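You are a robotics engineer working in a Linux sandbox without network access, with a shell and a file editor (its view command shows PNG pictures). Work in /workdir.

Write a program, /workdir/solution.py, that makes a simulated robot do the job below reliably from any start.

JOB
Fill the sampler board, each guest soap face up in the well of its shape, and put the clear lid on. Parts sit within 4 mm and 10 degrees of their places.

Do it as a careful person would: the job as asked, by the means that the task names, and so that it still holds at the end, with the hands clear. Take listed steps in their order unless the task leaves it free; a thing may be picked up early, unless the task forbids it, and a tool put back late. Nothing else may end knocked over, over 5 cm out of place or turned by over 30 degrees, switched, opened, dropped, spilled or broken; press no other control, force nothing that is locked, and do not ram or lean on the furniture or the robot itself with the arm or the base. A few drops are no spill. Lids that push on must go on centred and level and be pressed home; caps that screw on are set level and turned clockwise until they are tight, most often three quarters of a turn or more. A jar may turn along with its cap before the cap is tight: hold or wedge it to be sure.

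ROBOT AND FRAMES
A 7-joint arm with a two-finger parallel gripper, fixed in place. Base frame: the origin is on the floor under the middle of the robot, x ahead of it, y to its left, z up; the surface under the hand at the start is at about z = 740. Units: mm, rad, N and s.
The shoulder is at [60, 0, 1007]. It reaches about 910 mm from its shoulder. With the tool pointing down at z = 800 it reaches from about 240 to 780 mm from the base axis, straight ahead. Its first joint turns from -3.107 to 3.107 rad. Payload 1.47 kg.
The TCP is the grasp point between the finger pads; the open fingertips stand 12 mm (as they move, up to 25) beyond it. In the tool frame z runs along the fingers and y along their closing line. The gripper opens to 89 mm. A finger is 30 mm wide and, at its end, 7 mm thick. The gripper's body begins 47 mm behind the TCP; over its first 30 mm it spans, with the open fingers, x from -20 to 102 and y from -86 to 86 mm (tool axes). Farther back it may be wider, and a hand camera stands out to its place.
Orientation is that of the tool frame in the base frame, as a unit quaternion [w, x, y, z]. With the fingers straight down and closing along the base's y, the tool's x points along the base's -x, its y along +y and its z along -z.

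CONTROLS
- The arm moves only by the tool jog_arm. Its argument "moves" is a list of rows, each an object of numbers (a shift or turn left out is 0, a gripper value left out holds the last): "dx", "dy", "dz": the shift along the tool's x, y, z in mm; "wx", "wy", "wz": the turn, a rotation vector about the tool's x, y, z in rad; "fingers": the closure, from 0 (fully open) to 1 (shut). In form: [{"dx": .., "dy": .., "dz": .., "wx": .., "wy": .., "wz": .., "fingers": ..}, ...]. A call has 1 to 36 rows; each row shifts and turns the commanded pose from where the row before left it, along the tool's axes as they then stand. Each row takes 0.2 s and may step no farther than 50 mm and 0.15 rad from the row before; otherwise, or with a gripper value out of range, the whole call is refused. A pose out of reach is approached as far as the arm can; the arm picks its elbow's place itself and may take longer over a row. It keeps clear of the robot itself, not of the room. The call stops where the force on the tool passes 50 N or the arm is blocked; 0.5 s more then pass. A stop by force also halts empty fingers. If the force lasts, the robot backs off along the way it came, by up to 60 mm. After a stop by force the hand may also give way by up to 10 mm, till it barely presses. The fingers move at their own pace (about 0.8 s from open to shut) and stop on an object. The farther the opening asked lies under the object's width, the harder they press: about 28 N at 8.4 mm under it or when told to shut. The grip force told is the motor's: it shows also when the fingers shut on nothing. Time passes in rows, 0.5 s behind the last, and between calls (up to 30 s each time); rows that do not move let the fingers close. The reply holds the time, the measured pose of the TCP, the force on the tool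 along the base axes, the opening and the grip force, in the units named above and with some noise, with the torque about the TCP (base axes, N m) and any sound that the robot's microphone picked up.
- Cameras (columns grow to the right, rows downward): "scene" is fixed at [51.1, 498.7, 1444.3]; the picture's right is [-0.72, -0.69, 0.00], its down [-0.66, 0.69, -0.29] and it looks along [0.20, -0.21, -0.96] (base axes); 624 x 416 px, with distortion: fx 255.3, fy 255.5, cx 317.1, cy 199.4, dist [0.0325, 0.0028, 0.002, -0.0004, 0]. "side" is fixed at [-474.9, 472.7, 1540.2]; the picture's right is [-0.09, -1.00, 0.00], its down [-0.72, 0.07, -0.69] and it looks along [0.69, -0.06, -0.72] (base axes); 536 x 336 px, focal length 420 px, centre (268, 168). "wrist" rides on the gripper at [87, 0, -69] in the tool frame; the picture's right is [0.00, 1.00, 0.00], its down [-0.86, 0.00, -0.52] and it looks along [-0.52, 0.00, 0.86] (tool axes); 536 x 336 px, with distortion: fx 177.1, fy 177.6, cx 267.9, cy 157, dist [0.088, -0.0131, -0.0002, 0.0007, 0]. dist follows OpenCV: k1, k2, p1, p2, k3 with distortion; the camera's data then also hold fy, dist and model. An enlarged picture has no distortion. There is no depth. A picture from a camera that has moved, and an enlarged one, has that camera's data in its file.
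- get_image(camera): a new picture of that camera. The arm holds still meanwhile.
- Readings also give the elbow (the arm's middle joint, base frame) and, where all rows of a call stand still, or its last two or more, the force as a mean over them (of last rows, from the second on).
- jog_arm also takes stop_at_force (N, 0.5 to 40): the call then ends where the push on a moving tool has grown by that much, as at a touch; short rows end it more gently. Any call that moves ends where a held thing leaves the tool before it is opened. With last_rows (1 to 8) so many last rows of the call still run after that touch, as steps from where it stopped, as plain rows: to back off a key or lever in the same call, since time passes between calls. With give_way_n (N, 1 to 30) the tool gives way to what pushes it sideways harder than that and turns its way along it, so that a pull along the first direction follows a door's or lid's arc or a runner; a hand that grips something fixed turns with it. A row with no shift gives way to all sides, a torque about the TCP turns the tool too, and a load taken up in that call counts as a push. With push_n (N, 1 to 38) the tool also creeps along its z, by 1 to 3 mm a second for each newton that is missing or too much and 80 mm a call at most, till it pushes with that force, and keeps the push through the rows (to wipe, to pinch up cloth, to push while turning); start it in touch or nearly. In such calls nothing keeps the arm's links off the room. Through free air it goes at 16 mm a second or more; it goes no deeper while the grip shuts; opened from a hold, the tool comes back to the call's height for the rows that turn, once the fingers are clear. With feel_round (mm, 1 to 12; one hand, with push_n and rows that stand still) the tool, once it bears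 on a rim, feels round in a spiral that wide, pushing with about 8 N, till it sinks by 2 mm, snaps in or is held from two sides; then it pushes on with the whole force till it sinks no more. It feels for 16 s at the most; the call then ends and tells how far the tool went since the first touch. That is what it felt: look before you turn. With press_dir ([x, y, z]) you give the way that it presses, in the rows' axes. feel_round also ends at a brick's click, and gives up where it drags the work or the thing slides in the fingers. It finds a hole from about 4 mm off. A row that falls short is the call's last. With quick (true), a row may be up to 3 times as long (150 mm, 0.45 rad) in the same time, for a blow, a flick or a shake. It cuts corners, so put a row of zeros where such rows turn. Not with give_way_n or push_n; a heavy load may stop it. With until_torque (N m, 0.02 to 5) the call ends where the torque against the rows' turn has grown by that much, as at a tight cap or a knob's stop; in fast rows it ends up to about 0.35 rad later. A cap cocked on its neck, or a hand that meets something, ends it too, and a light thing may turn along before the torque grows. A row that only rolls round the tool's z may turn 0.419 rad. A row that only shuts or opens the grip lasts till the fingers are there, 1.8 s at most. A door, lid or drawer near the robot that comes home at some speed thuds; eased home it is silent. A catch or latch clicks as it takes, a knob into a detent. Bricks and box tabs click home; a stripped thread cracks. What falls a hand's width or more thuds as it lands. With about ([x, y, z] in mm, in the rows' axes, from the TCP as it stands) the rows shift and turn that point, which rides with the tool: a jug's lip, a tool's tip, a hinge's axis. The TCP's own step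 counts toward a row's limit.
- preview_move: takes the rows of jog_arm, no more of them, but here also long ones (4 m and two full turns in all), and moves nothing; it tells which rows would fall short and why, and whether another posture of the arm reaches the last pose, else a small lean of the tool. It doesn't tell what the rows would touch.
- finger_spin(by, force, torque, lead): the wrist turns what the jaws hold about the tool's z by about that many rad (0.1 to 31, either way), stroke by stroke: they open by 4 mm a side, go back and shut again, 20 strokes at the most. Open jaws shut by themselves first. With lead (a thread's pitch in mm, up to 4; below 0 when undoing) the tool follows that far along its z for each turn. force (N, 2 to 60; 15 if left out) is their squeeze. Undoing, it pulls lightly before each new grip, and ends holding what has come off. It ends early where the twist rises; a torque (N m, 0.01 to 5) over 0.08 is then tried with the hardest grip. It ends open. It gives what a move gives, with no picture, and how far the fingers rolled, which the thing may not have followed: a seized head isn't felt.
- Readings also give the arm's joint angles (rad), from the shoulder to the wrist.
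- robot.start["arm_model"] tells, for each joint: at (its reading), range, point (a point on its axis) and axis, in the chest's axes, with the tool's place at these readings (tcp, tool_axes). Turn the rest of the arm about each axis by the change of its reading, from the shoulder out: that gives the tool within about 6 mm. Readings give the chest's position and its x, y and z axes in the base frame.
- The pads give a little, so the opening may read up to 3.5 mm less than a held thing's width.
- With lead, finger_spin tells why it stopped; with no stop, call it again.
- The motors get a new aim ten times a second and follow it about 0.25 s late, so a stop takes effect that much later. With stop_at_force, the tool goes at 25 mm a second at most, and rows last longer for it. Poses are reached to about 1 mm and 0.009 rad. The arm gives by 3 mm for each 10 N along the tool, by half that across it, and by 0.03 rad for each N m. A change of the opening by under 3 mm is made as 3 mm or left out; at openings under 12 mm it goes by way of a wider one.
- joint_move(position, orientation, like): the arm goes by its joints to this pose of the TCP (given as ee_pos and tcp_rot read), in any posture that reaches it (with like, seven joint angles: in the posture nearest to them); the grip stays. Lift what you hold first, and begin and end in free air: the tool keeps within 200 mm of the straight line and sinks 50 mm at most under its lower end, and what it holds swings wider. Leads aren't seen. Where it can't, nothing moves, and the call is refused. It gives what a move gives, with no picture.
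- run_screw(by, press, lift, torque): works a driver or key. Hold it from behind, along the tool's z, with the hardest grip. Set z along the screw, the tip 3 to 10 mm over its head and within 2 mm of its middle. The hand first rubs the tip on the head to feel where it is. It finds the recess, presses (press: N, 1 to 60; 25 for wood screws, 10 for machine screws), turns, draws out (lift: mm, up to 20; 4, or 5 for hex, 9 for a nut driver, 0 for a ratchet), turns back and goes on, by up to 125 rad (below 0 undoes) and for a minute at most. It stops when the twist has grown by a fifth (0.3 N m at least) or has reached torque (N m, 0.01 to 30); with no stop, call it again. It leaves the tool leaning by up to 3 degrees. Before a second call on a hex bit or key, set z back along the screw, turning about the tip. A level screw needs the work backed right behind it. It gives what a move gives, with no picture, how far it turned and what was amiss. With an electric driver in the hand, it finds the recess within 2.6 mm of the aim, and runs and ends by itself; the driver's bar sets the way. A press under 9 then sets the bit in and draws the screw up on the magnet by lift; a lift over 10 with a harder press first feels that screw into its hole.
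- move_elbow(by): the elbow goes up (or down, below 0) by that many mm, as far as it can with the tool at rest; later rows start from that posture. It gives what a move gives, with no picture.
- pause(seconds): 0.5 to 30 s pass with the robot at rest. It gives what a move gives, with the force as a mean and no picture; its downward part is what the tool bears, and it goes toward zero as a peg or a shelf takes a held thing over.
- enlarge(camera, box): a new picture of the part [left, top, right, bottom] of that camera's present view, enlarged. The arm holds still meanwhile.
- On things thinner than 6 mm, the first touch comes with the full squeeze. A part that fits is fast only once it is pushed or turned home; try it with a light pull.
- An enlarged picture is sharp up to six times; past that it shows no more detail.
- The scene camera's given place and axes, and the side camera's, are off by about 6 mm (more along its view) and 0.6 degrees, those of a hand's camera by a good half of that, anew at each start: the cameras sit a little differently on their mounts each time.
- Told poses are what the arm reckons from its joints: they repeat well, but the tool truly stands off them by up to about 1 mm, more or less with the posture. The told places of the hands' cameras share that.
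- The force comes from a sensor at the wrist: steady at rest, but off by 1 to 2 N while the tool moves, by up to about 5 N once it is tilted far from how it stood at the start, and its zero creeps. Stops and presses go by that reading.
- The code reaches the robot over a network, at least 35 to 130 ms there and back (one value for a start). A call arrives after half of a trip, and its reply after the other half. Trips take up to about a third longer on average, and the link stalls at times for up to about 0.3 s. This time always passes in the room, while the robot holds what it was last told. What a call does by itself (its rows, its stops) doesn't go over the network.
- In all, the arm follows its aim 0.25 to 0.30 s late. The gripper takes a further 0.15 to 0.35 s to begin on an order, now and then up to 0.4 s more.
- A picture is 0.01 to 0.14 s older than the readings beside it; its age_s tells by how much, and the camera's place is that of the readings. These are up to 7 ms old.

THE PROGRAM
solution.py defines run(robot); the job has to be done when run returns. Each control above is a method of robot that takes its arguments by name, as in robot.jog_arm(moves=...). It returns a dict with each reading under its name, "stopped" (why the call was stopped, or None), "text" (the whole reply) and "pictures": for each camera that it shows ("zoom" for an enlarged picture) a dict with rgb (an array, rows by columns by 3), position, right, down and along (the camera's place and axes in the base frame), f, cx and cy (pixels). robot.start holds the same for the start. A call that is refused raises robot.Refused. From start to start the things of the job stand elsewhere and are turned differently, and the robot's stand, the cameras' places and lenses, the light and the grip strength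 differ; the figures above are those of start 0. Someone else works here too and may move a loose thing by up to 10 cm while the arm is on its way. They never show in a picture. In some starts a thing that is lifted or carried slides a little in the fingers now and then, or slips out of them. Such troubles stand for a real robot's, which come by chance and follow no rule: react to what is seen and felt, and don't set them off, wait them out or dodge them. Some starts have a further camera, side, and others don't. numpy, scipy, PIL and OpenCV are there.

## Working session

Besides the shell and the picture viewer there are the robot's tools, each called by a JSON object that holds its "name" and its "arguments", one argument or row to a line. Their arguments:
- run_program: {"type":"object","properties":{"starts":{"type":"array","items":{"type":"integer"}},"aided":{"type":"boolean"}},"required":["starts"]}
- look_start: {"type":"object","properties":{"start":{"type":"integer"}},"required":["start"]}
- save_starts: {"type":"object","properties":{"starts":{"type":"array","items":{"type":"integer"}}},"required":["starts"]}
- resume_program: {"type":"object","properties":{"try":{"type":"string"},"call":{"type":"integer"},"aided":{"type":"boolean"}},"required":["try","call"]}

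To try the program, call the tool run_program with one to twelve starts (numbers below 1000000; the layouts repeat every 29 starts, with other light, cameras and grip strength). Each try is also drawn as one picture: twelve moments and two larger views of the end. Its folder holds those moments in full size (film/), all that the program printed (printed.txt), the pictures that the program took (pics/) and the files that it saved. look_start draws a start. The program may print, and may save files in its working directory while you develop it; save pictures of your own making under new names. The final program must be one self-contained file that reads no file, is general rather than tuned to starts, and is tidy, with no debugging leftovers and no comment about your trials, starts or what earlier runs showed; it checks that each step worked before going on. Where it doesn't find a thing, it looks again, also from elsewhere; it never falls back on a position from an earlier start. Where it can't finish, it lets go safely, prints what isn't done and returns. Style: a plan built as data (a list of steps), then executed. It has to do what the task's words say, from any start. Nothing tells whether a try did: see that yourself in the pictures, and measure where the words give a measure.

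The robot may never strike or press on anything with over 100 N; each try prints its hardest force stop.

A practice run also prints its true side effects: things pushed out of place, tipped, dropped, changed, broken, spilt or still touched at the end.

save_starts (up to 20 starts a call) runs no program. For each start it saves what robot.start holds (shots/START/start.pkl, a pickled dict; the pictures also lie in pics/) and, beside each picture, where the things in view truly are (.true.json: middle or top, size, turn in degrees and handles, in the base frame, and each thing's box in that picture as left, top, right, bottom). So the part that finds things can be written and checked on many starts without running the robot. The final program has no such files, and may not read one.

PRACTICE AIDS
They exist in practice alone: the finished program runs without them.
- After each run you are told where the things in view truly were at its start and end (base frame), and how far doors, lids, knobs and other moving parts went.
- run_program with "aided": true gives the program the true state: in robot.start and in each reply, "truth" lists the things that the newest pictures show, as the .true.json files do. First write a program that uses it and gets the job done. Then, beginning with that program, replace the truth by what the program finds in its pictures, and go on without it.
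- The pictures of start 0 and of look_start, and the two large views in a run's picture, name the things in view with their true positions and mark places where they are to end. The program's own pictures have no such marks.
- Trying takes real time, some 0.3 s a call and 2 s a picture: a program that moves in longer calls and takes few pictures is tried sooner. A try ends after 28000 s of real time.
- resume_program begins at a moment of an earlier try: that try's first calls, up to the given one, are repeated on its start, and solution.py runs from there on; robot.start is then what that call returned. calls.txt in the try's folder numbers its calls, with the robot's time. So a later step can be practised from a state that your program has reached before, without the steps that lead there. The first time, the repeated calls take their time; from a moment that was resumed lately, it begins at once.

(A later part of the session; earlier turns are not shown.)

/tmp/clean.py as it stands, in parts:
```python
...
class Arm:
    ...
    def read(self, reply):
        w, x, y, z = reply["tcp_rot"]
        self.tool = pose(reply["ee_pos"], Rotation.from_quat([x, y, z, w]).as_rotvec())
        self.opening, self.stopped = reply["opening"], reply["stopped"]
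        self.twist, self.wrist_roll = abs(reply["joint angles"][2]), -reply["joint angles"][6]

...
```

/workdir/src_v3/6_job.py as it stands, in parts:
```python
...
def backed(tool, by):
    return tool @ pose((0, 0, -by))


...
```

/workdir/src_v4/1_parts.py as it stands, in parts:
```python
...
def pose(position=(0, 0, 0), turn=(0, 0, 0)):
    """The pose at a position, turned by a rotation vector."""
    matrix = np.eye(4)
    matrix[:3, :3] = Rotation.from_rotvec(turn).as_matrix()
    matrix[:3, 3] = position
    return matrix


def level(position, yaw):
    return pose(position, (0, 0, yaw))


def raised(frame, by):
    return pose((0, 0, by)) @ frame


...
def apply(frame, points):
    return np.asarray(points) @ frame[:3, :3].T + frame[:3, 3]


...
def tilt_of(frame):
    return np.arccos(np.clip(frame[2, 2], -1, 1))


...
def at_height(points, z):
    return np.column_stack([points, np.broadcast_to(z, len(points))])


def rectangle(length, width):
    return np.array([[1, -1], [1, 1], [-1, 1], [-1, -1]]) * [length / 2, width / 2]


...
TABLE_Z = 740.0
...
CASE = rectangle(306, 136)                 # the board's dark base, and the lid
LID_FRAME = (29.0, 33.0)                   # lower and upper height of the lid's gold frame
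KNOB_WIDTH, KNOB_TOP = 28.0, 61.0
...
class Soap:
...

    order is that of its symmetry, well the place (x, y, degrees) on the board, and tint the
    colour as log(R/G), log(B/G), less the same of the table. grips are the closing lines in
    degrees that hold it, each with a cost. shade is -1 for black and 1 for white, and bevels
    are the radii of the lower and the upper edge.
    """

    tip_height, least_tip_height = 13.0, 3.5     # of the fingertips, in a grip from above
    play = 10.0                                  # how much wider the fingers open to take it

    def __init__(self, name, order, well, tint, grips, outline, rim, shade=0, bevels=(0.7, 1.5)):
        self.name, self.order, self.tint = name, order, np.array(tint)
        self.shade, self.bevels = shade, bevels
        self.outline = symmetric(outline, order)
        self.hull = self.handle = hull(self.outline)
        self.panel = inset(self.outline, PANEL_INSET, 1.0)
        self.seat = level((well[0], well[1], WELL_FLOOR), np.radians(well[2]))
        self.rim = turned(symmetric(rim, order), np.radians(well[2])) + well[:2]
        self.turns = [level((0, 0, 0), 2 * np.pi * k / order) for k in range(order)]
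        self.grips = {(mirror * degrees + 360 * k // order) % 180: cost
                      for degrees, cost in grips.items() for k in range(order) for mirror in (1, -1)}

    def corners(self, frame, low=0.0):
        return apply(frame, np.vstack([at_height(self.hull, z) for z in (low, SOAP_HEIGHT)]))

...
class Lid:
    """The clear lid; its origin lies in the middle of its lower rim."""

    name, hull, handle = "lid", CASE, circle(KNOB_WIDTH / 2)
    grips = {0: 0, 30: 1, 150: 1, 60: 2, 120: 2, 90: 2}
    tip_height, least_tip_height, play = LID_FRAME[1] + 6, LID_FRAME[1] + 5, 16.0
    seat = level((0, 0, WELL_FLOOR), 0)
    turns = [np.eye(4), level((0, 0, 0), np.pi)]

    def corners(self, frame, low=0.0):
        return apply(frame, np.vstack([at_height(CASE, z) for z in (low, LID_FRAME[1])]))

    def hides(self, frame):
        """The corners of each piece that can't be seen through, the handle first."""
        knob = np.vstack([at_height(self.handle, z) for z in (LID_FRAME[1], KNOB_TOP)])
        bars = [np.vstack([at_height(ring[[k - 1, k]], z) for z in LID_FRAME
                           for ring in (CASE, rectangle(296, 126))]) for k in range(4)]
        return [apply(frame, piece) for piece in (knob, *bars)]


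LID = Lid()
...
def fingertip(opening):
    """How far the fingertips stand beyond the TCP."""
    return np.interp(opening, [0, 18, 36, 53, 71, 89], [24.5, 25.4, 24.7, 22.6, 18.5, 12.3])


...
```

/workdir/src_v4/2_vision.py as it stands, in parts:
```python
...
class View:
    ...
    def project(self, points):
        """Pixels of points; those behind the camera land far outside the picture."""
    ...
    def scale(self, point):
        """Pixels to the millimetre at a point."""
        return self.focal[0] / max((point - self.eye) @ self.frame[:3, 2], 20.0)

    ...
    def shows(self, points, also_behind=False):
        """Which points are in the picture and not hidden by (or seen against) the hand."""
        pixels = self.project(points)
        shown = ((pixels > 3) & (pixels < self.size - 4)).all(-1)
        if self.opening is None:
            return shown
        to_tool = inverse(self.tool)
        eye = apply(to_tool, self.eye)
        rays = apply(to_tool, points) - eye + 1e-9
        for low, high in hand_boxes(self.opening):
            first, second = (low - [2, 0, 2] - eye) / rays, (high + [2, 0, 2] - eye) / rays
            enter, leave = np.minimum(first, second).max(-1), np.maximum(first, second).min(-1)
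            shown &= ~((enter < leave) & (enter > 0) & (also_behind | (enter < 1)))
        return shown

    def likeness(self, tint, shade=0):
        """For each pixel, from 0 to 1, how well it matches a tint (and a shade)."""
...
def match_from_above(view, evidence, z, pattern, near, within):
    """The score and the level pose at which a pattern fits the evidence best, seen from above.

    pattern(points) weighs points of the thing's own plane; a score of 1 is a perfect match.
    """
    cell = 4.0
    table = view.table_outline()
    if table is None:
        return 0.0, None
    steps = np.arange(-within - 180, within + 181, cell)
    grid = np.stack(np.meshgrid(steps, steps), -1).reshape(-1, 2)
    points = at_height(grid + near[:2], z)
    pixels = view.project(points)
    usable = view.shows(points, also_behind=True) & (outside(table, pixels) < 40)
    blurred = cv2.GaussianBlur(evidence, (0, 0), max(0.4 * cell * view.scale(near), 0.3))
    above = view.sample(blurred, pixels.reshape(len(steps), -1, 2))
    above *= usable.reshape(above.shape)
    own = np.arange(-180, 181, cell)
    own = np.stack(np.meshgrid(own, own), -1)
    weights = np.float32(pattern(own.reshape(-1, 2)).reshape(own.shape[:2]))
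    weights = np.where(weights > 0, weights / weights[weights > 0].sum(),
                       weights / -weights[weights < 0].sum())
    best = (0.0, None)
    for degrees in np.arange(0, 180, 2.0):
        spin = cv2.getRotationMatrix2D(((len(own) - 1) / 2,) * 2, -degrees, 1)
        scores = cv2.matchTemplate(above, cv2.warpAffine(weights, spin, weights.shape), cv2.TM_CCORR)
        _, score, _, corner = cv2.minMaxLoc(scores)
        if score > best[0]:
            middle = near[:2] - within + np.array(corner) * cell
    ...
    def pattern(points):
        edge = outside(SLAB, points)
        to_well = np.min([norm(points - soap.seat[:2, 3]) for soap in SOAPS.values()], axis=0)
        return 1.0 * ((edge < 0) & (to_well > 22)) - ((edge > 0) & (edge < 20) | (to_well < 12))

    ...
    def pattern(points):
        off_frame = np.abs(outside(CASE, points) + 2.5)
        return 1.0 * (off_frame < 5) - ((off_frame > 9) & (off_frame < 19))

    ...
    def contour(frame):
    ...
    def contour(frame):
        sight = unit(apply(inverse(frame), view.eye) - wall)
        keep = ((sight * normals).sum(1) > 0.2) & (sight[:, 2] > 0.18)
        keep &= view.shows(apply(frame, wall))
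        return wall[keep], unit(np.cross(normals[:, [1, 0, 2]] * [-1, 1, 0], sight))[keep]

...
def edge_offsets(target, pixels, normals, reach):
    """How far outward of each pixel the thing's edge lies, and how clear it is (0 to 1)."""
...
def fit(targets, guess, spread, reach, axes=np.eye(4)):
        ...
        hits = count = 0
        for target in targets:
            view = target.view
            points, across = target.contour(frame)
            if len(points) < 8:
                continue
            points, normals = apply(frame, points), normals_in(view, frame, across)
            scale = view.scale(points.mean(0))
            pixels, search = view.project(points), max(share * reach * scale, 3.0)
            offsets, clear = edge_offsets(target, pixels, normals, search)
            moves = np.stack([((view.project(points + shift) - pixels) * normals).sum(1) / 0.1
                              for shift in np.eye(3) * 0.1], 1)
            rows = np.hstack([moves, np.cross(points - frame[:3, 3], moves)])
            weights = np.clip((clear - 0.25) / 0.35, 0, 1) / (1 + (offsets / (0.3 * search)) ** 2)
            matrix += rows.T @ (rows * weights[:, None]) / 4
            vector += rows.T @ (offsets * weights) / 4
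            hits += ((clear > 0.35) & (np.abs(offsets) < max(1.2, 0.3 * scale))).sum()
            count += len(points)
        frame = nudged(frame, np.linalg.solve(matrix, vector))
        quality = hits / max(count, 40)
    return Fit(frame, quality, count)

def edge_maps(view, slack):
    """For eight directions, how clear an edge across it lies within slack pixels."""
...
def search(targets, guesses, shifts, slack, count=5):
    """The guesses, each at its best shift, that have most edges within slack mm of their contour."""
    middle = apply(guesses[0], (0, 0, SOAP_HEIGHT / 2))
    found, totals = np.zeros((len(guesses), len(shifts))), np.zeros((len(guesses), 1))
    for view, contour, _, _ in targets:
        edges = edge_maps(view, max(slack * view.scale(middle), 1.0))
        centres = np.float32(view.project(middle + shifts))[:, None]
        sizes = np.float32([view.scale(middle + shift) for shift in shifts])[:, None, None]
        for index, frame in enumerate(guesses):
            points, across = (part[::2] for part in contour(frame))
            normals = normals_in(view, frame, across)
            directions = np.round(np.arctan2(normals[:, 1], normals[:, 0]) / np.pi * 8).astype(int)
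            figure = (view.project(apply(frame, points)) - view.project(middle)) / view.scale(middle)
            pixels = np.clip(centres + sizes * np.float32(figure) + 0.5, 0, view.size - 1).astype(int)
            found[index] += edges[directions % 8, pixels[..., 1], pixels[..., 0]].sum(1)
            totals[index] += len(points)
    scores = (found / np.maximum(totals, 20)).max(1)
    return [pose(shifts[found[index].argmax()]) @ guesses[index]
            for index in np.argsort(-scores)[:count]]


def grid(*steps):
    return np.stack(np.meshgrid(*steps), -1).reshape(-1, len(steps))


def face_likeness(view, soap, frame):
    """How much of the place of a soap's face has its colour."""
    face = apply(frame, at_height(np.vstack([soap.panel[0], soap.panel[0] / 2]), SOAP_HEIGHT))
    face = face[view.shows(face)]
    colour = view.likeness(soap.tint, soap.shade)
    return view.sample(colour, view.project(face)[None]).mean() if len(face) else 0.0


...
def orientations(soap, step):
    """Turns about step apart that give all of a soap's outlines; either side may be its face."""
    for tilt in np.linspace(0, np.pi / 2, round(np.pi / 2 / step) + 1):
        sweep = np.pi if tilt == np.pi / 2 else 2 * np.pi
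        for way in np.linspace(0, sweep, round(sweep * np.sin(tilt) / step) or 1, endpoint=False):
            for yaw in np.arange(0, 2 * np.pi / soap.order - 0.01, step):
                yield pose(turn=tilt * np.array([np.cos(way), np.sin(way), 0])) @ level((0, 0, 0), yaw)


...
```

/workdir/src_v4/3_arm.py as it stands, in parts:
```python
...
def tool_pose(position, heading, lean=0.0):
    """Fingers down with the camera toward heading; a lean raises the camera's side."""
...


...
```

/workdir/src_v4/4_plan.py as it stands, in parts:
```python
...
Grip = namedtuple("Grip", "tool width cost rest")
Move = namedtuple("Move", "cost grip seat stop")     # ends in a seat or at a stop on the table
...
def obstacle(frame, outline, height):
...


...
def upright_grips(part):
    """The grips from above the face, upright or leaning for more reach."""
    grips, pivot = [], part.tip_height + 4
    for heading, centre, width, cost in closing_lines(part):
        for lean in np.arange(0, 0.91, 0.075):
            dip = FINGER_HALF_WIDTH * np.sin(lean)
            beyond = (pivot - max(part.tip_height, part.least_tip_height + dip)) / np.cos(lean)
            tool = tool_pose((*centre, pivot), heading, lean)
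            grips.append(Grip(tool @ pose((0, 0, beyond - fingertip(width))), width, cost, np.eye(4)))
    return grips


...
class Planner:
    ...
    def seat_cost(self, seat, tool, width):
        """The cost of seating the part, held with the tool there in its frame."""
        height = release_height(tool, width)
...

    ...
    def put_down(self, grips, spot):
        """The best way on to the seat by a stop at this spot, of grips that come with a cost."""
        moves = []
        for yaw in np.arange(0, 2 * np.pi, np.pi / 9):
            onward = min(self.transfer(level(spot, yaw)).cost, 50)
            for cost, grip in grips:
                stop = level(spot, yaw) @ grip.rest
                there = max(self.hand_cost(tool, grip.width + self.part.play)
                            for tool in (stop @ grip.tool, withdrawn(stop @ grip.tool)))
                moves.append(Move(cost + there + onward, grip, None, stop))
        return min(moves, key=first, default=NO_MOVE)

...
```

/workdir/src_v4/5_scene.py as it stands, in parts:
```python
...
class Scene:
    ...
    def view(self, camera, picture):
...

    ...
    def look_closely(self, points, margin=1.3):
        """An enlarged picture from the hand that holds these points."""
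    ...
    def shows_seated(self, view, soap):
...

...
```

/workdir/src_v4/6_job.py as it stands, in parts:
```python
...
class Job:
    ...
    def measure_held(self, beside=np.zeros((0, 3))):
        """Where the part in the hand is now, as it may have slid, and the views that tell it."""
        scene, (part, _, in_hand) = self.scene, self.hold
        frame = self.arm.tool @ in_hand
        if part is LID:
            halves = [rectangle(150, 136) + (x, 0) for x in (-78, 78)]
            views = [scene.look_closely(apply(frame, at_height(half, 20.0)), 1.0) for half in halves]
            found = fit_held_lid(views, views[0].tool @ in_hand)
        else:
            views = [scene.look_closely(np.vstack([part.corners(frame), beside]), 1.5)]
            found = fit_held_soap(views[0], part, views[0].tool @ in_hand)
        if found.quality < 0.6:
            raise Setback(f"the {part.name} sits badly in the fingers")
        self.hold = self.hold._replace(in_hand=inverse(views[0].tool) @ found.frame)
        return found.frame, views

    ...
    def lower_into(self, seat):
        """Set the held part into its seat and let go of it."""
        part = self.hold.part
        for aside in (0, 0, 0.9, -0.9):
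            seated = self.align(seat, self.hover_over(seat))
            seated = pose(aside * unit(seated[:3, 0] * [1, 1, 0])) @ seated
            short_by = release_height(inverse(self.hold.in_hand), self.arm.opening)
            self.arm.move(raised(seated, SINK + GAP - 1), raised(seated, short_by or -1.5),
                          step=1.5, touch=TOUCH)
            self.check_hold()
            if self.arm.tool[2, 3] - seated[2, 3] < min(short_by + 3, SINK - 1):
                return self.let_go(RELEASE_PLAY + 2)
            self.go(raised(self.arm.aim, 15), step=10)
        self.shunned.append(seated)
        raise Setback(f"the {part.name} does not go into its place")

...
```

View /workdir/runs/016_start25/film.png

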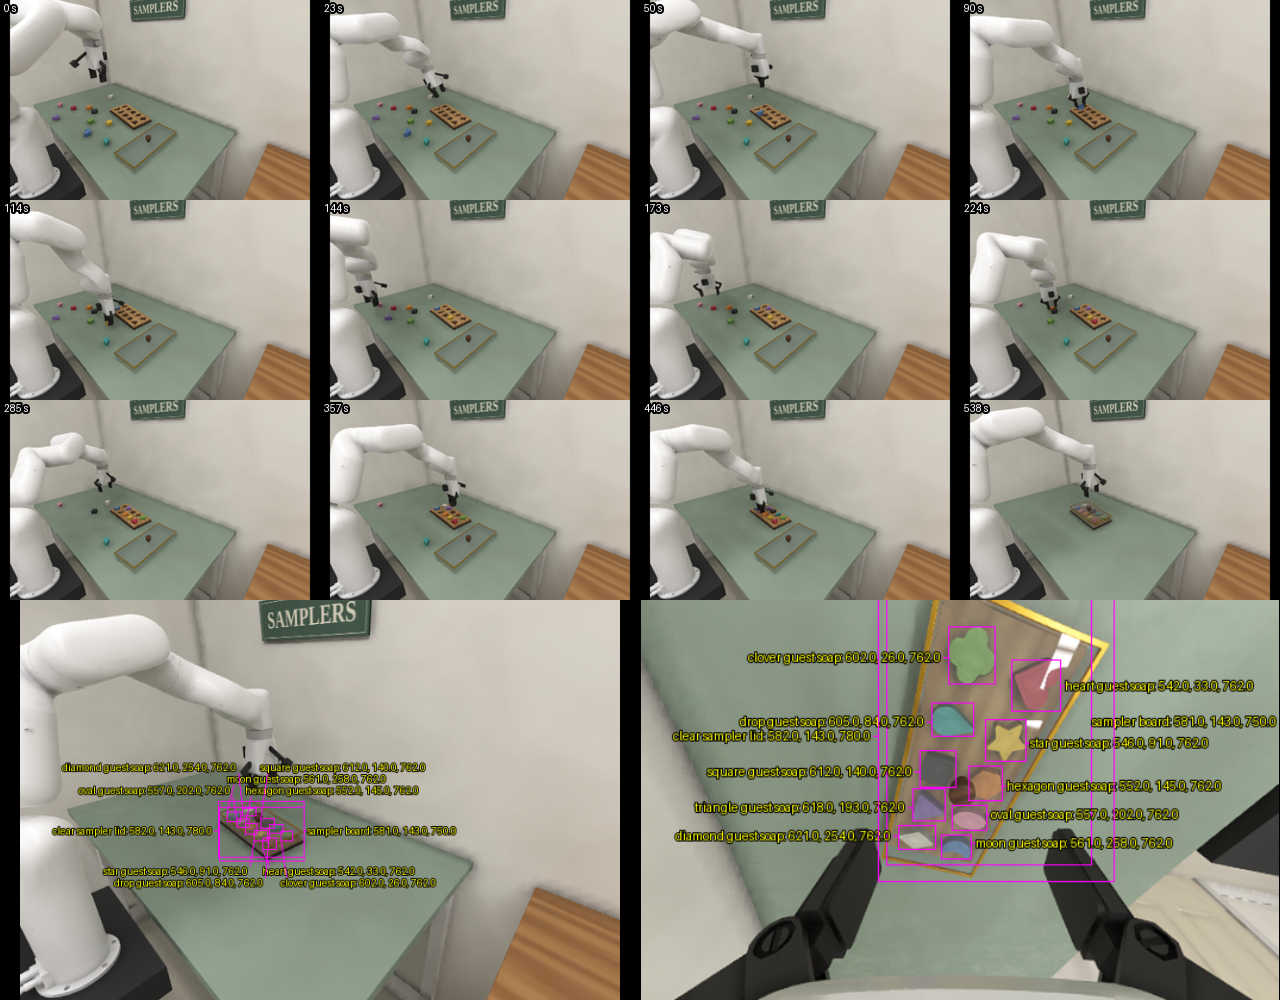

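```bash
cd /workdir && rm -rf src_v4 && cp -r src src_v4 && for f in src/[1-6]_*.py; do awk -v f=$f 'length > 100 {print f":"FNR": "$0}' $f; done; cat src/[1-8]_*.py > /tmp/clean.py; python3 - <<'E'
import ast,re,collections
src=open('/tmp/clean.py').read()
t=ast.parse(src)
defs=[]
for n in t.body:
    if isinstance(n,(ast.FunctionDef,ast.ClassDef)):
        defs.append(n.name)
        if isinstance(n,ast.ClassDef):
            defs+= [m.name for m in n.body if isinstance(m,ast.FunctionDef)]
    elif isinstance(n,ast.Assign):
        for x in n.targets:
            defs+=[y.id for y in ast.walk(x) if isinstance(y,ast.Name)]
    elif isinstance(n,(ast.Import,ast.ImportFrom)):
        defs+=[a.asname or a.name for a in n.names]
attrs=set(re.findall(r'self\.(\w+)',src))
for d in sorted(set(defs)|attrs):
    c=len(re.findall(r'\b'+d+r'\b',src))
    if c<2: print('unused',d)
# shadowed globals and unused locals
g=set(defs)
top={n.name for n in t.body if isinstance(n,(ast.FunctionDef,ast.ClassDef))}
for f in ast.walk(t):
    if isinstance(f,ast.FunctionDef):
        st={x.id for x in ast.walk(f) if isinstance(x,ast.Name) and isinstance(x.ctx,ast.Store)}|{a.arg for a in f.args.args}
        ld={x.id for x in ast.walk(f) if isinstance(x,ast.Name) and isinstance(x.ctx,ast.Load)}
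        if st&top: print('shadow',f.name,st&top)
        u=st-ld-{'_','self'}
        if u: print('unused local',f.name,u)
E
```

```text
src/1_parts.py:170:                       for degrees, cost in grips.items() for k in range(order) for mirror in (1, -1)}
src/1_parts.py:245: CAMERA_AND_WRIST = np.array([[(36, -45, -110), (108, 45, -47)], [(-115, -60, -290), (50, 60, -205)]])
src/2_vision.py:115:             yield labels == label, stats[label, cv2.CC_STAT_AREA], max(stats[label, 2:4]), middles[label]
src/2_vision.py:129:         figures = [view.project(soap.corners(level((*middle[:2], TABLE_Z), yaw))) for yaw in (0, 1, 2)]
src/2_vision.py:167:         scores = cv2.matchTemplate(above, cv2.warpAffine(weights, spin, weights.shape), cv2.TM_CCORR)
src/2_vision.py:197:     score, frame = match_from_above(view, gold, TABLE_Z + LID_FRAME[1] + lift, pattern, near, within)
src/2_vision.py:216:     low, high = (np.flatnonzero(facing != seen) for seen in (eye[2] < heights[0], eye[2] > heights[1]))
src/2_vision.py:403:     """The guesses, each at its best shift, that have most edges within slack mm of their contour."""
src/2_vision.py:414:             figure = (view.project(apply(frame, points)) - view.project(middle)) / view.scale(middle)
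src/2_vision.py:415:             pixels = np.clip(centres + sizes * np.float32(figure) + 0.5, 0, view.size - 1).astype(int)
src/2_vision.py:461:         colour = cv2.GaussianBlur(view.likeness(soap.tint, soap.shade), (0, 0), 10 * view.scale(near))
src/2_vision.py:472:                 yield pose(turn=tilt * np.array([np.cos(way), np.sin(way), 0])) @ level((0, 0, 0), yaw)
src/4_plan.py:73:             grips.append(Grip(tool @ pose((0, 0, beyond - fingertip(width))), width, cost, np.eye(4)))
src/4_plan.py:149:         moves = [min((Move(grip.cost + self.seat_cost(seat, grip.tool, grip.width), grip, seat, None)
src/5_scene.py:120:             found += [obstacle(self.lid, CASE, LID_FRAME[1]), obstacle(self.lid, LID.handle, KNOB_TOP)]
src/6_job.py:171:             views = [scene.look_closely(apply(frame, at_height(half, 20.0)), 1.0) for half in halves]
src/6_job.py:337:             if not scene.shows_seated(scene.look_closely(soap.corners(scene.board @ soap.seat)), soap):
src/6_job.py:361:             roughs = [raised(rough, scene.table_z - TABLE_Z) for rough in roughs if rough is not None]
unused run
shadow match_from_above {'grid'}
shadow fit {'search'}
shadow shows {'first'}
```

```bash
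cd /workdir && python3 - <<'E'
def sub(f, *pairs):
    s=open('src/'+f).read()
    for a,b in pairs:
        assert s.count(a)==1,(f,a,s.count(a))
        s=s.replace(a,b)
    open('src/'+f,'w').write(s)

sub('1_parts.py',
("""        self.grips = {(mirror * degrees + 360 * k // order) % 180: cost
                      for degrees, cost in grips.items() for k in range(order) for mirror in (1, -1)}
""","""        self.grips = {(mirror * degrees + 360 * k // order) % 180: cost
                      for degrees, cost in grips.items()
                      for k in range(order) for mirror in (1, -1)}
"""),
("""CAMERA_AND_WRIST = np.array([[(36, -45, -110), (108, 45, -47)], [(-115, -60, -290), (50, 60, -205)]])
""","""CAMERA_AND_WRIST = np.array([[(36, -45, -110), (108, 45, -47)],
                             [(-115, -60, -290), (50, 60, -205)]])
"""),
("""    play = 10.0                                  # how much wider the fingers open to take it
""","""    play = 10.0                                  # how much wider the fingers open to take it
    press = 1.5                                  # how far past its seat the hand feels for it
"""),
("""    tip_height, least_tip_height, play = LID_FRAME[1] + 6, LID_FRAME[1] + 5, 16.0
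""","""    tip_height, least_tip_height = LID_FRAME[1] + 6, LID_FRAME[1] + 5
    play, press = 16.0, 5.0
"""))

sub('2_vision.py',
("""            first, second = (low - [2, 0, 2] - eye) / rays, (high + [2, 0, 2] - eye) / rays
            enter, leave = np.minimum(first, second).max(-1), np.maximum(first, second).min(-1)
""","""            cuts = (low - [2, 0, 2] - eye) / rays, (high + [2, 0, 2] - eye) / rays
            enter, leave = np.minimum(*cuts).max(-1), np.maximum(*cuts).min(-1)
"""),
("""            yield labels == label, stats[label, cv2.CC_STAT_AREA], max(stats[label, 2:4]), middles[label]
""","""            _, _, across, down, area = stats[label]
            yield labels == label, area, max(across, down), middles[label]
"""),
("""        figures = [view.project(soap.corners(level((*middle[:2], TABLE_Z), yaw))) for yaw in (0, 1, 2)]
""","""        figures = [view.project(soap.corners(level((*middle[:2], TABLE_Z), yaw)))
                   for yaw in (0, 1, 2)]
"""),
("""    grid = np.stack(np.meshgrid(steps, steps), -1).reshape(-1, 2)
    points = at_height(grid + near[:2], z)
""","""    points = at_height(grid(steps, steps) + near[:2], z)
"""),
("""    own = np.stack(np.meshgrid(own, own), -1)
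    weights = np.float32(pattern(own.reshape(-1, 2)).reshape(own.shape[:2]))
""","""    weights = np.float32(pattern(grid(own, own)).reshape(len(own), -1))
"""),
("""        scores = cv2.matchTemplate(above, cv2.warpAffine(weights, spin, weights.shape), cv2.TM_CCORR)
        _, score, _, corner = cv2.minMaxLoc(scores)
""","""        template = cv2.warpAffine(weights, spin, weights.shape)
        _, score, _, corner = cv2.minMaxLoc(cv2.matchTemplate(above, template, cv2.TM_CCORR))
"""),
("""    score, frame = match_from_above(view, gold, TABLE_Z + LID_FRAME[1] + lift, pattern, near, within)
""","""    height = TABLE_Z + LID_FRAME[1] + lift
    score, frame = match_from_above(view, gold, height, pattern, near, within)
"""),
("""    low, high = (np.flatnonzero(facing != seen) for seen in (eye[2] < heights[0], eye[2] > heights[1]))
""","""    low = np.flatnonzero(facing != (eye[2] < heights[0]))
    high = np.flatnonzero(facing != (eye[2] > heights[1]))
"""),
("""            pixels, search = view.project(points), max(share * reach * scale, 3.0)
            offsets, clear = edge_offsets(target, pixels, normals, search)
""","""            pixels, span = view.project(points), max(share * reach * scale, 3.0)
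            offsets, clear = edge_offsets(target, pixels, normals, span)
"""),
("(offsets / (0.3 * search)) ** 2)","(offsets / (0.3 * span)) ** 2)"),
('''"""The guesses, each at its best shift, that have most edges within slack mm of their contour."""''',
 '''"""The guesses, each at its best shift, with most edges within slack mm of their contour."""'''),
("""        edges = edge_maps(view, max(slack * view.scale(middle), 1.0))
""","""        centre, size = view.project(middle), view.scale(middle)
        edges = edge_maps(view, max(slack * size, 1.0))
"""),
("""            figure = (view.project(apply(frame, points)) - view.project(middle)) / view.scale(middle)
            pixels = np.clip(centres + sizes * np.float32(figure) + 0.5, 0, view.size - 1).astype(int)
""","""            figure = np.float32((view.project(apply(frame, points)) - centre) / size)
            pixels = np.clip(centres + sizes * figure + 0.5, 0, view.size - 1).astype(int)
"""),
("""        colour = cv2.GaussianBlur(view.likeness(soap.tint, soap.shade), (0, 0), 10 * view.scale(near))
""","""        colour = view.likeness(soap.tint, soap.shade)
        colour = cv2.GaussianBlur(colour, (0, 0), 10 * view.scale(near))
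"""),
("""            for yaw in np.arange(0, 2 * np.pi / soap.order - 0.01, step):
                yield pose(turn=tilt * np.array([np.cos(way), np.sin(way), 0])) @ level((0, 0, 0), yaw)
""","""            tilted = pose(turn=tilt * np.array([np.cos(way), np.sin(way), 0]))
            for yaw in np.arange(0, 2 * np.pi / soap.order - 0.01, step):
                yield tilted @ level((0, 0, 0), yaw)
"""),
("""def grid(*steps):
    return np.stack(np.meshgrid(*steps), -1).reshape(-1, len(steps))


""",""))
sub('1_parts.py',
("""def rectangle(length, width):""","""def grid(*steps):
    return np.stack(np.meshgrid(*steps), -1).reshape(-1, len(steps))


def rectangle(length, width):"""))

sub('4_plan.py',
("""            tool = tool_pose((*centre, pivot), heading, lean)
            grips.append(Grip(tool @ pose((0, 0, beyond - fingertip(width))), width, cost, np.eye(4)))
""","""            tool = backed(tool_pose((*centre, pivot), heading, lean), fingertip(width) - beyond)
            grips.append(Grip(tool, width, cost, np.eye(4)))
"""),
("""        moves = [min((Move(grip.cost + self.seat_cost(seat, grip.tool, grip.width), grip, seat, None)
                      for seat in seats), key=first)
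                 for grip in upright_grips(self.part) if np.pi - tilt_of(grip.tool) < 0.5]
""","""        moves = []
        for grip in upright_grips(self.part):
            if np.pi - tilt_of(grip.tool) < 0.5:
                costs = [self.seat_cost(seat, grip.tool, grip.width) for seat in seats]
                moves.append(Move(grip.cost + min(costs), grip, seats[np.argmin(costs)], None))
"""))
sub('5_scene.py',
("""            found += [obstacle(self.lid, CASE, LID_FRAME[1]), obstacle(self.lid, LID.handle, KNOB_TOP)]
""","""            found.append(obstacle(self.lid, CASE, LID_FRAME[1]))
            found.append(obstacle(self.lid, LID.handle, KNOB_TOP))
"""))
sub('6_job.py',
("""            halves = [rectangle(150, 136) + (x, 0) for x in (-78, 78)]
            views = [scene.look_closely(apply(frame, at_height(half, 20.0)), 1.0) for half in halves]
""","""            halves = [at_height(rectangle(150, 136) + (x, 0), 20.0) for x in (-78, 78)]
            views = [scene.look_closely(apply(frame, half), 1.0) for half in halves]
"""),
("""            if not scene.shows_seated(scene.look_closely(soap.corners(scene.board @ soap.seat)), soap):
""","""            closer = scene.look_closely(soap.corners(scene.board @ soap.seat))
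            if not scene.shows_seated(closer, soap):
"""),
("""            roughs = [raised(rough, scene.table_z - TABLE_Z) for rough in roughs if rough is not None]
""","""            roughs = [raised(rough, scene.table_z - TABLE_Z)
                      for rough in roughs if rough is not None]
"""),
("raised(seated, short_by or -1.5),","raised(seated, short_by or -part.press),"))
E
for f in src/[1-6]_*.py; do awk -v f=$f 'length > 100 {print f":"FNR": "$0}' $f; done
./build.sh && (cd dev && timeout 500 python3 t_survey.py 2>&1 | tail -8; timeout 200 python3 t_plan.py 0 7 2>&1 | tail -8)
```

```text
1854 solution.py
25 3 sampler:3/1 clear:4/0 21 2.7
25 2 sampler:5/1 clear:4/0 oval[32] 21 1.9
26 3 sampler:12/-2 clear:19/-1 17 2.7
26 2 sampler:12/-2 clear:19/-1 17 2.0
27 3 sampler:2/-1 clear:2/0 24 2.6
27 2 sampler:2/-1 clear:2/0 24 1.9
28 3 sampler:1/0 clear:7/0 20 2.5
28 2 sampler:1/-2 clear:7/0 oval[] 20 1.9
0 2.6s
7 2.6s
```

{"name": "run_program", "arguments": {
  "starts": [29,30,31,32,33,34,35,36,37,38],
  "aided": false
}}

```text
start 29: the program ran to its end; ended at 387 s after 251 calls; force stops 0; side effects: none; picture: runs/017_start29/film.png
truly, at the start (base frame, mm): sampler board middle [345.0, 416.0, 750.0], turned -45.0 degrees; heart guest soap middle [235.0, 333.0, 752.0], turned 29.0 degrees; star guest soap middle [576.0, 300.0, 752.0], turned -42.0 degrees; hexagon guest soap middle [1.0, 579.0, 752.0], turned 60.0 degrees; oval guest soap middle [162.0, 679.0, 752.0], turned -128.0 degrees; moon guest soap middle [307.0, 297.0, 752.0], turned -1.0 degrees; clover guest soap middle [97.0, 638.0, 752.0], turned -29.0 degrees; drop guest soap middle [438.0, 526.0, 752.0], turned 156.0 degrees; square guest soap middle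 [-34.0, 728.0, 752.0], turned 14.0 degrees; triangle guest soap middle [364.0, 570.0, 752.0], turned 133.0 degrees; diamond guest soap middle [367.0, 664.0, 752.0], turned 111.0 degrees; clear sampler lid middle [564.0, 58.0, 771.0], turned -54.0 degrees
truly, at the end (base frame, mm): sampler board middle [346.0, 415.0, 750.0], turned -45.0 degrees; heart guest soap middle [286.0, 517.0, 762.0], turned -45.0 degrees; star guest soap middle [328.0, 479.0, 762.0], turned -44.0 degrees; hexagon guest soap middle [367.0, 437.0, 762.0], turned 15.0 degrees; oval guest soap middle [408.0, 397.0, 762.0], turned 135.0 degrees; moon guest soap middle [447.0, 356.0, 762.0], turned -45.0 degrees; clover guest soap middle [244.0, 475.0, 762.0], turned -45.0 degrees; drop guest soap middle [284.0, 434.0, 762.0], turned -45.0 degrees; square guest soap middle [323.0, 394.0, 762.0], turned 45.0 degrees; triangle guest soap middle [361.0, 356.0, 762.0], turned 75.0 degrees; diamond guest soap middle [406.0, 314.0, 762.0], turned 135.0 degrees; clear sampler lid middle [346.0, 415.0, 780.0], turned -45.0 degrees
-10.3 ]
   [223] fit_held_soap q 0.87 n 154 [-0.05  0.02  0.06 -0.47 -4.48 -5.63] 
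   [223] fit glimpse_board  q 0.62 n  25 [-0.06  0.24 -0.04 -0.03  0.03  0.39]
   [223] misfit 0.50 [-0.38 -0.23 14.25 -1.4   5.05  3.4 ]
   [227] fit shows_seated   q 0.90 n  92 [ 0.37  0.02 -0.35  0.82 -0.24  5.58]
done: seat the oval soap
   [229] fit see_board      q 0.99 n 127 [-0.44 -0.31  0.16  0.   -0.02  1.18]
   [230] fit see_board      q 1.00 n 158 [-0.05 -0.1   0.26  0.01 -0.03 -1.82]
   [230] fit shows_seated   q 1.00 n 117 [ 0.57 -0.61  0.13  1.1   0.55 -6.32]
   [230] fit shows_seated   q 0.95 n 101 [ 0.11  0.42 -0.06 -0.41 -0.04  9.07]
   [230] fit shows_seated   q 0.99 n 114 [ 0.18  0.35 -0.18  0.5  -0.13 -7.59]
   [230] fit shows_seated   q 0.93 n  80 [ 0.26 -0.28 -0.11  0.4  -0.37 -2.45]
   [230] fit shows_seated   q 1.00 n 113 [ 0.   -0.18 -0.1   0.62 -0.37  0.72]
   [230] fit shows_seated   q 1.00 n  90 [ 0.3   0.34 -0.11 -0.3   0.35 -3.98]
   [230] fit shows_seated   q 1.00 n  84 [ 0.36 -0.   -0.01 -0.02  0.38  3.74]
   [230] fit shows_seated   q 1.00 n 119 [ -0.72  -0.03   0.13   0.42  -0.75 -15.82]
   [230] fit shows_seated   q 0.94 n  71 [-0.26 -0.54  0.14  0.31 -0.05  1.63]
   [230] fit shows_seated   q 1.00 n  96 [ 0.48  0.14 -0.11  0.46  0.42  6.56]
done: check the wells
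   [233] fit find_lid       q 1.00 n 442 [-0.99  1.54 -0.09  0.38  0.04 -2.43]
   [233] best_move cost 0.1 direct 
   [235] fit measure_again  q 0.91 n 403 [ 0.18  0.45  0.1   0.47  0.13 -1.79]
   [238] fit measure_again  q 0.96 n 245 [ 0.01 -0.34  0.13  0.06 -0.13 -0.54]
   [238] pick ('lid', array([562.76,  56.87, 739.98]), 'tilt 0.00 width 27.8 opening 27.5 roll 0.56 twist 0.14', array([ 0.73, -0.21, -0.2 , -0.7 , -0.32, -0.61])) 
   [241] fit_held_lid q 0.77 n 241 [ 0.18 -1.21 -0.04 -6.84 -1.41 -1.78] 
   [242] fit see_board      q 0.92 n 235 [ 0.53  0.02 -0.31  0.04 -0.06 -0.21]
   [242] misfit 1.90 [-1.73  0.77 58.58 -6.21 -3.21 -0.  ]
   [245] fit_held_lid q 0.91 n 238 [ 0.47  0.02 -0.02  0.32  0.17 -3.34] 
   [245] fit glimpse_board  q 0.41 n 107 [-0.11  0.17 -0.    0.13  0.11  0.  ]
   [245] misfit 0.84 [ 0.25  0.16 14.35  1.07  1.04  3.22]
   [246] stop: stopped in row 12: the force on the tool changed by as much as was asked; the commanded po [-0.4, 0.7, -3.0] 27.5
   [246] short [-0.59 -0.06  4.72 -1.63 -7.33 -0.  ]
done: put the lid on
   [251] fit check_lid      q 1.00 n 418 [ 0.86 -1.81 -0.03  8.23  0.04 -4.17]
done: check the lid
calls 251 pics 113 real 346 cpu 30

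start 30: the program ran to its end; ended at 430 s after 256 calls; force stops 0; side effects: none; picture: runs/017_start30/film.png
truly, at the start (base frame, mm): sampler board middle [593.0, 200.0, 750.0], turned 147.0 degrees; heart guest soap middle [386.0, 375.0, 752.0], turned -111.0 degrees; star guest soap middle [606.0, -19.0, 752.0], turned 11.0 degrees; hexagon guest soap middle [491.0, 433.0, 752.0], turned -160.0 degrees; oval guest soap middle [563.0, 570.0, 752.0], turned 83.0 degrees; moon guest soap middle [415.0, -104.0, 752.0], turned 111.0 degrees; clover guest soap middle [608.0, 380.0, 752.0], turned 1.0 degrees; drop guest soap middle [701.0, -48.0, 752.0], turned -100.0 degrees; square guest soap middle [758.0, 418.0, 752.0], turned -4.0 degrees; triangle guest soap middle [398.0, 530.0, 752.0], turned -11.0 degrees; diamond guest soap middle [709.0, 552.0, 752.0], turned 161.0 degrees; clear sampler lid middle [505.0, -307.0, 771.0], turned 43.0 degrees
truly, at the end (base frame, mm): sampler board middle [593.0, 200.0, 750.0], turned 147.0 degrees; heart guest soap middle [674.0, 114.0, 762.0], turned 147.0 degrees; star guest soap middle [626.0, 145.0, 762.0], turned 3.0 degrees; hexagon guest soap middle [578.0, 175.0, 762.0], turned 147.0 degrees; oval guest soap middle [530.0, 206.0, 762.0], turned 147.0 degrees; moon guest soap middle [483.0, 237.0, 762.0], turned 148.0 degrees; clover guest soap middle [706.0, 163.0, 762.0], turned -33.0 degrees; drop guest soap middle [657.0, 194.0, 762.0], turned 147.0 degrees; square guest soap middle [610.0, 226.0, 762.0], turned -33.0 degrees; triangle guest soap middle [567.0, 256.0, 762.0], turned -92.0 degrees; diamond guest soap middle [514.0, 288.0, 762.0], turned 148.0 degrees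; clear sampler lid middle [594.0, 200.0, 780.0], turned 147.0 degrees
9  2.27]
   [228] fit_held_soap q 0.85 n 150 [ 0.03 -0.05 -0.05  2.55 -1.14  2.12] 
   [228] fit glimpse_board  q 0.78 n  31 [-0.14  0.02  0.06 -0.03  0.04 -0.  ]
   [228] misfit 0.62 [ 0.58 -0.19 15.07  1.95 -4.98 -0.12]
   [232] fit shows_seated   q 0.95 n  85 [ 0.43  0.04 -0.46  2.1  -0.78  1.01]
done: seat the oval soap
   [234] fit see_board      q 0.98 n 121 [ 0.37  0.23 -0.09  0.01 -0.01  1.73]
   [235] fit see_board      q 0.99 n 148 [-0.12 -0.07 -0.06  0.03 -0.01 -1.64]
   [235] fit shows_seated   q 1.00 n  86 [ 0.19  0.42 -0.1  -0.61  0.22 -1.  ]
   [235] fit shows_seated   q 0.99 n  95 [ 0.32 -0.21  0.01  0.32  0.27  1.61]
   [235] fit shows_seated   q 1.00 n  81 [ 0.59 -0.18 -0.12  0.31  0.39  1.28]
   [235] fit shows_seated   q 0.98 n 116 [ 0.14  0.05 -0.08  0.83  0.09 -1.97]
   [235] fit shows_seated   q 0.99 n 114 [ 0.48 -0.37 -0.11  1.    0.01 -0.29]
   [235] fit shows_seated   q 0.98 n 101 [ 0.63 -0.56  0.12  0.82  0.8  -1.58]
   [235] fit shows_seated   q 0.92 n 108 [ 0.05  0.21 -0.03 -0.24 -0.22  6.11]
   [235] fit shows_seated   q 0.94 n 123 [ 0.04  0.25 -0.04 -0.32 -0.15  2.74]
   [235] fit shows_seated   q 1.00 n  95 [-0.01  0.05 -0.05  0.01  0.03  7.11]
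   [235] fit shows_seated   q 1.00 n 100 [ 0.28  0.08 -0.15  0.14 -0.45 -3.32]
done: check the wells
   [238] fit find_lid       q 0.84 n 442 [-1.21  0.92 -0.36  0.25 -0.39 14.51]
   [238] best_move cost 0.1 direct 
   [240] fit measure_again  q 0.97 n 375 [-0.25 -0.64  0.61  0.22 -0.26 -2.7 ]
   [243] fit measure_again  q 1.00 n 248 [ 0.23 -0.37 -0.04 -0.04  0.03 -0.22]
   [243] pick ('lid', array([ 505.15, -306.94,  740.07]), 'tilt 0.00 width 27.8 opening 27.6 roll -0.09 twist 0.28', array([ 0.18,  0.2 , -0.04, -3.34,  0.27,  1.71])) 
   [246] fit_held_lid q 0.99 n 249 [ 0.34  0.01 -0.02 -0.47 -1.46 -3.96] 
   [247] fit see_board      q 0.99 n 212 [-0.37 -0.24 -0.04  0.06 -0.07  0.02]
   [247] misfit 2.12 [ 0.81 -0.29 58.01 -2.51 -1.13  8.86]
   [250] fit_held_lid q 0.98 n 247 [ 0.06 -0.02 -0.06  0.63  1.18 -0.7 ] 
   [250] fit glimpse_board  q 0.93 n  92 [-0.06  0.   -0.06  0.1   0.04  0.15]
   [250] misfit 0.35 [-0.07  0.34 14.31 -1.08 -1.4  -0.03]
   [251] stop: stopped in row 13: the force on the tool changed by as much as was asked; the commanded po [-0.3, -0.2, -2.3] 27.6
   [251] short [ 0.35 -0.04  4.3  -1.42 -0.64  1.51]
done: put the lid on
   [256] fit check_lid      q 0.94 n 412 [ 0.42 -0.51  0.28  3.51 -5.56  2.08]
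done: check the lid
calls 256 pics 111 real 367 cpu 34

start 31: the program ran to its end; ended at 328 s after 213 calls; force stops 0; side effects: none; picture: runs/017_start31/film.png
truly, at the start (base frame, mm): sampler board middle [418.0, 223.0, 750.0], turned 2.0 degrees; heart guest soap middle [469.0, 679.0, 752.0], turned -36.0 degrees; star guest soap middle [424.0, 96.0, 752.0], turned -66.0 degrees; hexagon guest soap middle [340.0, 452.0, 752.0], turned -17.0 degrees; oval guest soap middle [545.0, 397.0, 752.0], turned -113.0 degrees; moon guest soap middle [666.0, 59.0, 752.0], turned 139.0 degrees; clover guest soap middle [353.0, 637.0, 752.0], turned -104.0 degrees; drop guest soap middle [578.0, 75.0, 752.0], turned -62.0 degrees; square guest soap middle [461.0, 482.0, 752.0], turned -101.0 degrees; triangle guest soap middle [300.0, 366.0, 752.0], turned 43.0 degrees; diamond guest soap middle [557.0, 489.0, 752.0], turned -19.0 degrees; clear sampler lid middle [544.0, -174.0, 771.0], turned -45.0 degrees
truly, at the end (base frame, mm): sampler board middle [418.0, 223.0, 750.0], turned 3.0 degrees; heart guest soap middle [303.0, 247.0, 762.0], turned 3.0 degrees; star guest soap middle [361.0, 250.0, 762.0], turned -70.0 degrees; hexagon guest soap middle [418.0, 253.0, 762.0], turned -57.0 degrees; oval guest soap middle [474.0, 256.0, 762.0], turned 2.0 degrees; moon guest soap middle [529.0, 257.0, 762.0], turned 2.0 degrees; clover guest soap middle [306.0, 188.0, 762.0], turned -88.0 degrees; drop guest soap middle [363.0, 191.0, 762.0], turned 3.0 degrees; square guest soap middle [420.0, 193.0, 762.0], turned -177.0 degrees; triangle guest soap middle [477.0, 200.0, 762.0], turned 2.0 degrees; diamond guest soap middle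 [534.0, 199.0, 762.0], turned 2.0 degrees; clear sampler lid middle [419.0, 223.0, 780.0], turned 2.0 degrees
-0.04 14.26 -1.32  0.48 -2.51]
   [185] stop: stopped in row 13: the force on the tool changed by as much as was asked; the commanded po [-0.6, -0.4, 0.3] 28.1
   [185] short [-0.81  0.64  0.63  1.25  1.06 -5.41]
   [189] fit shows_seated   q 0.93 n  85 [-0.39  0.71 -0.48  1.14 -0.25 -6.6 ]
done: seat the oval soap
   [191] fit see_board      q 0.94 n 125 [-0.05  0.15  0.07  0.06 -0.02  3.66]
   [192] fit see_board      q 1.00 n 160 [ 0.26 -0.29 -0.1   0.04 -0.03 -2.73]
   [192] fit shows_seated   q 0.96 n 114 [ -0.23  -0.41  -0.02   0.85  -0.11 -13.27]
   [192] fit shows_seated   q 0.98 n 100 [ 0.22 -0.34 -0.    0.52  0.04 -3.87]
   [192] fit shows_seated   q 0.96 n  80 [ 0.16 -0.28  0.06  0.5   0.47 -7.34]
   [192] fit shows_seated   q 1.00 n  76 [-0.1   0.01 -0.04  0.62 -0.8   5.7 ]
   [192] fit shows_seated   q 1.00 n 113 [ 0.85 -0.22 -0.1   0.97  0.88  0.69]
   [192] fit shows_seated   q 0.98 n  83 [ 0.2   0.04 -0.09  0.07  0.07 -1.73]
   [192] fit shows_seated   q 1.00 n  85 [  0.24   0.44  -0.05  -0.36   0.2  -10.92]
   [192] fit shows_seated   q 0.99 n 119 [ 0.12  0.28 -0.07 -0.1  -0.18 17.09]
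   [192] fit shows_seated   q 1.00 n  97 [ 0.2  -0.2  -0.01  0.65  0.16 -5.14]
   [192] fit shows_seated   q 0.92 n  95 [-0.24  0.59 -0.19  0.05  0.17 -1.75]
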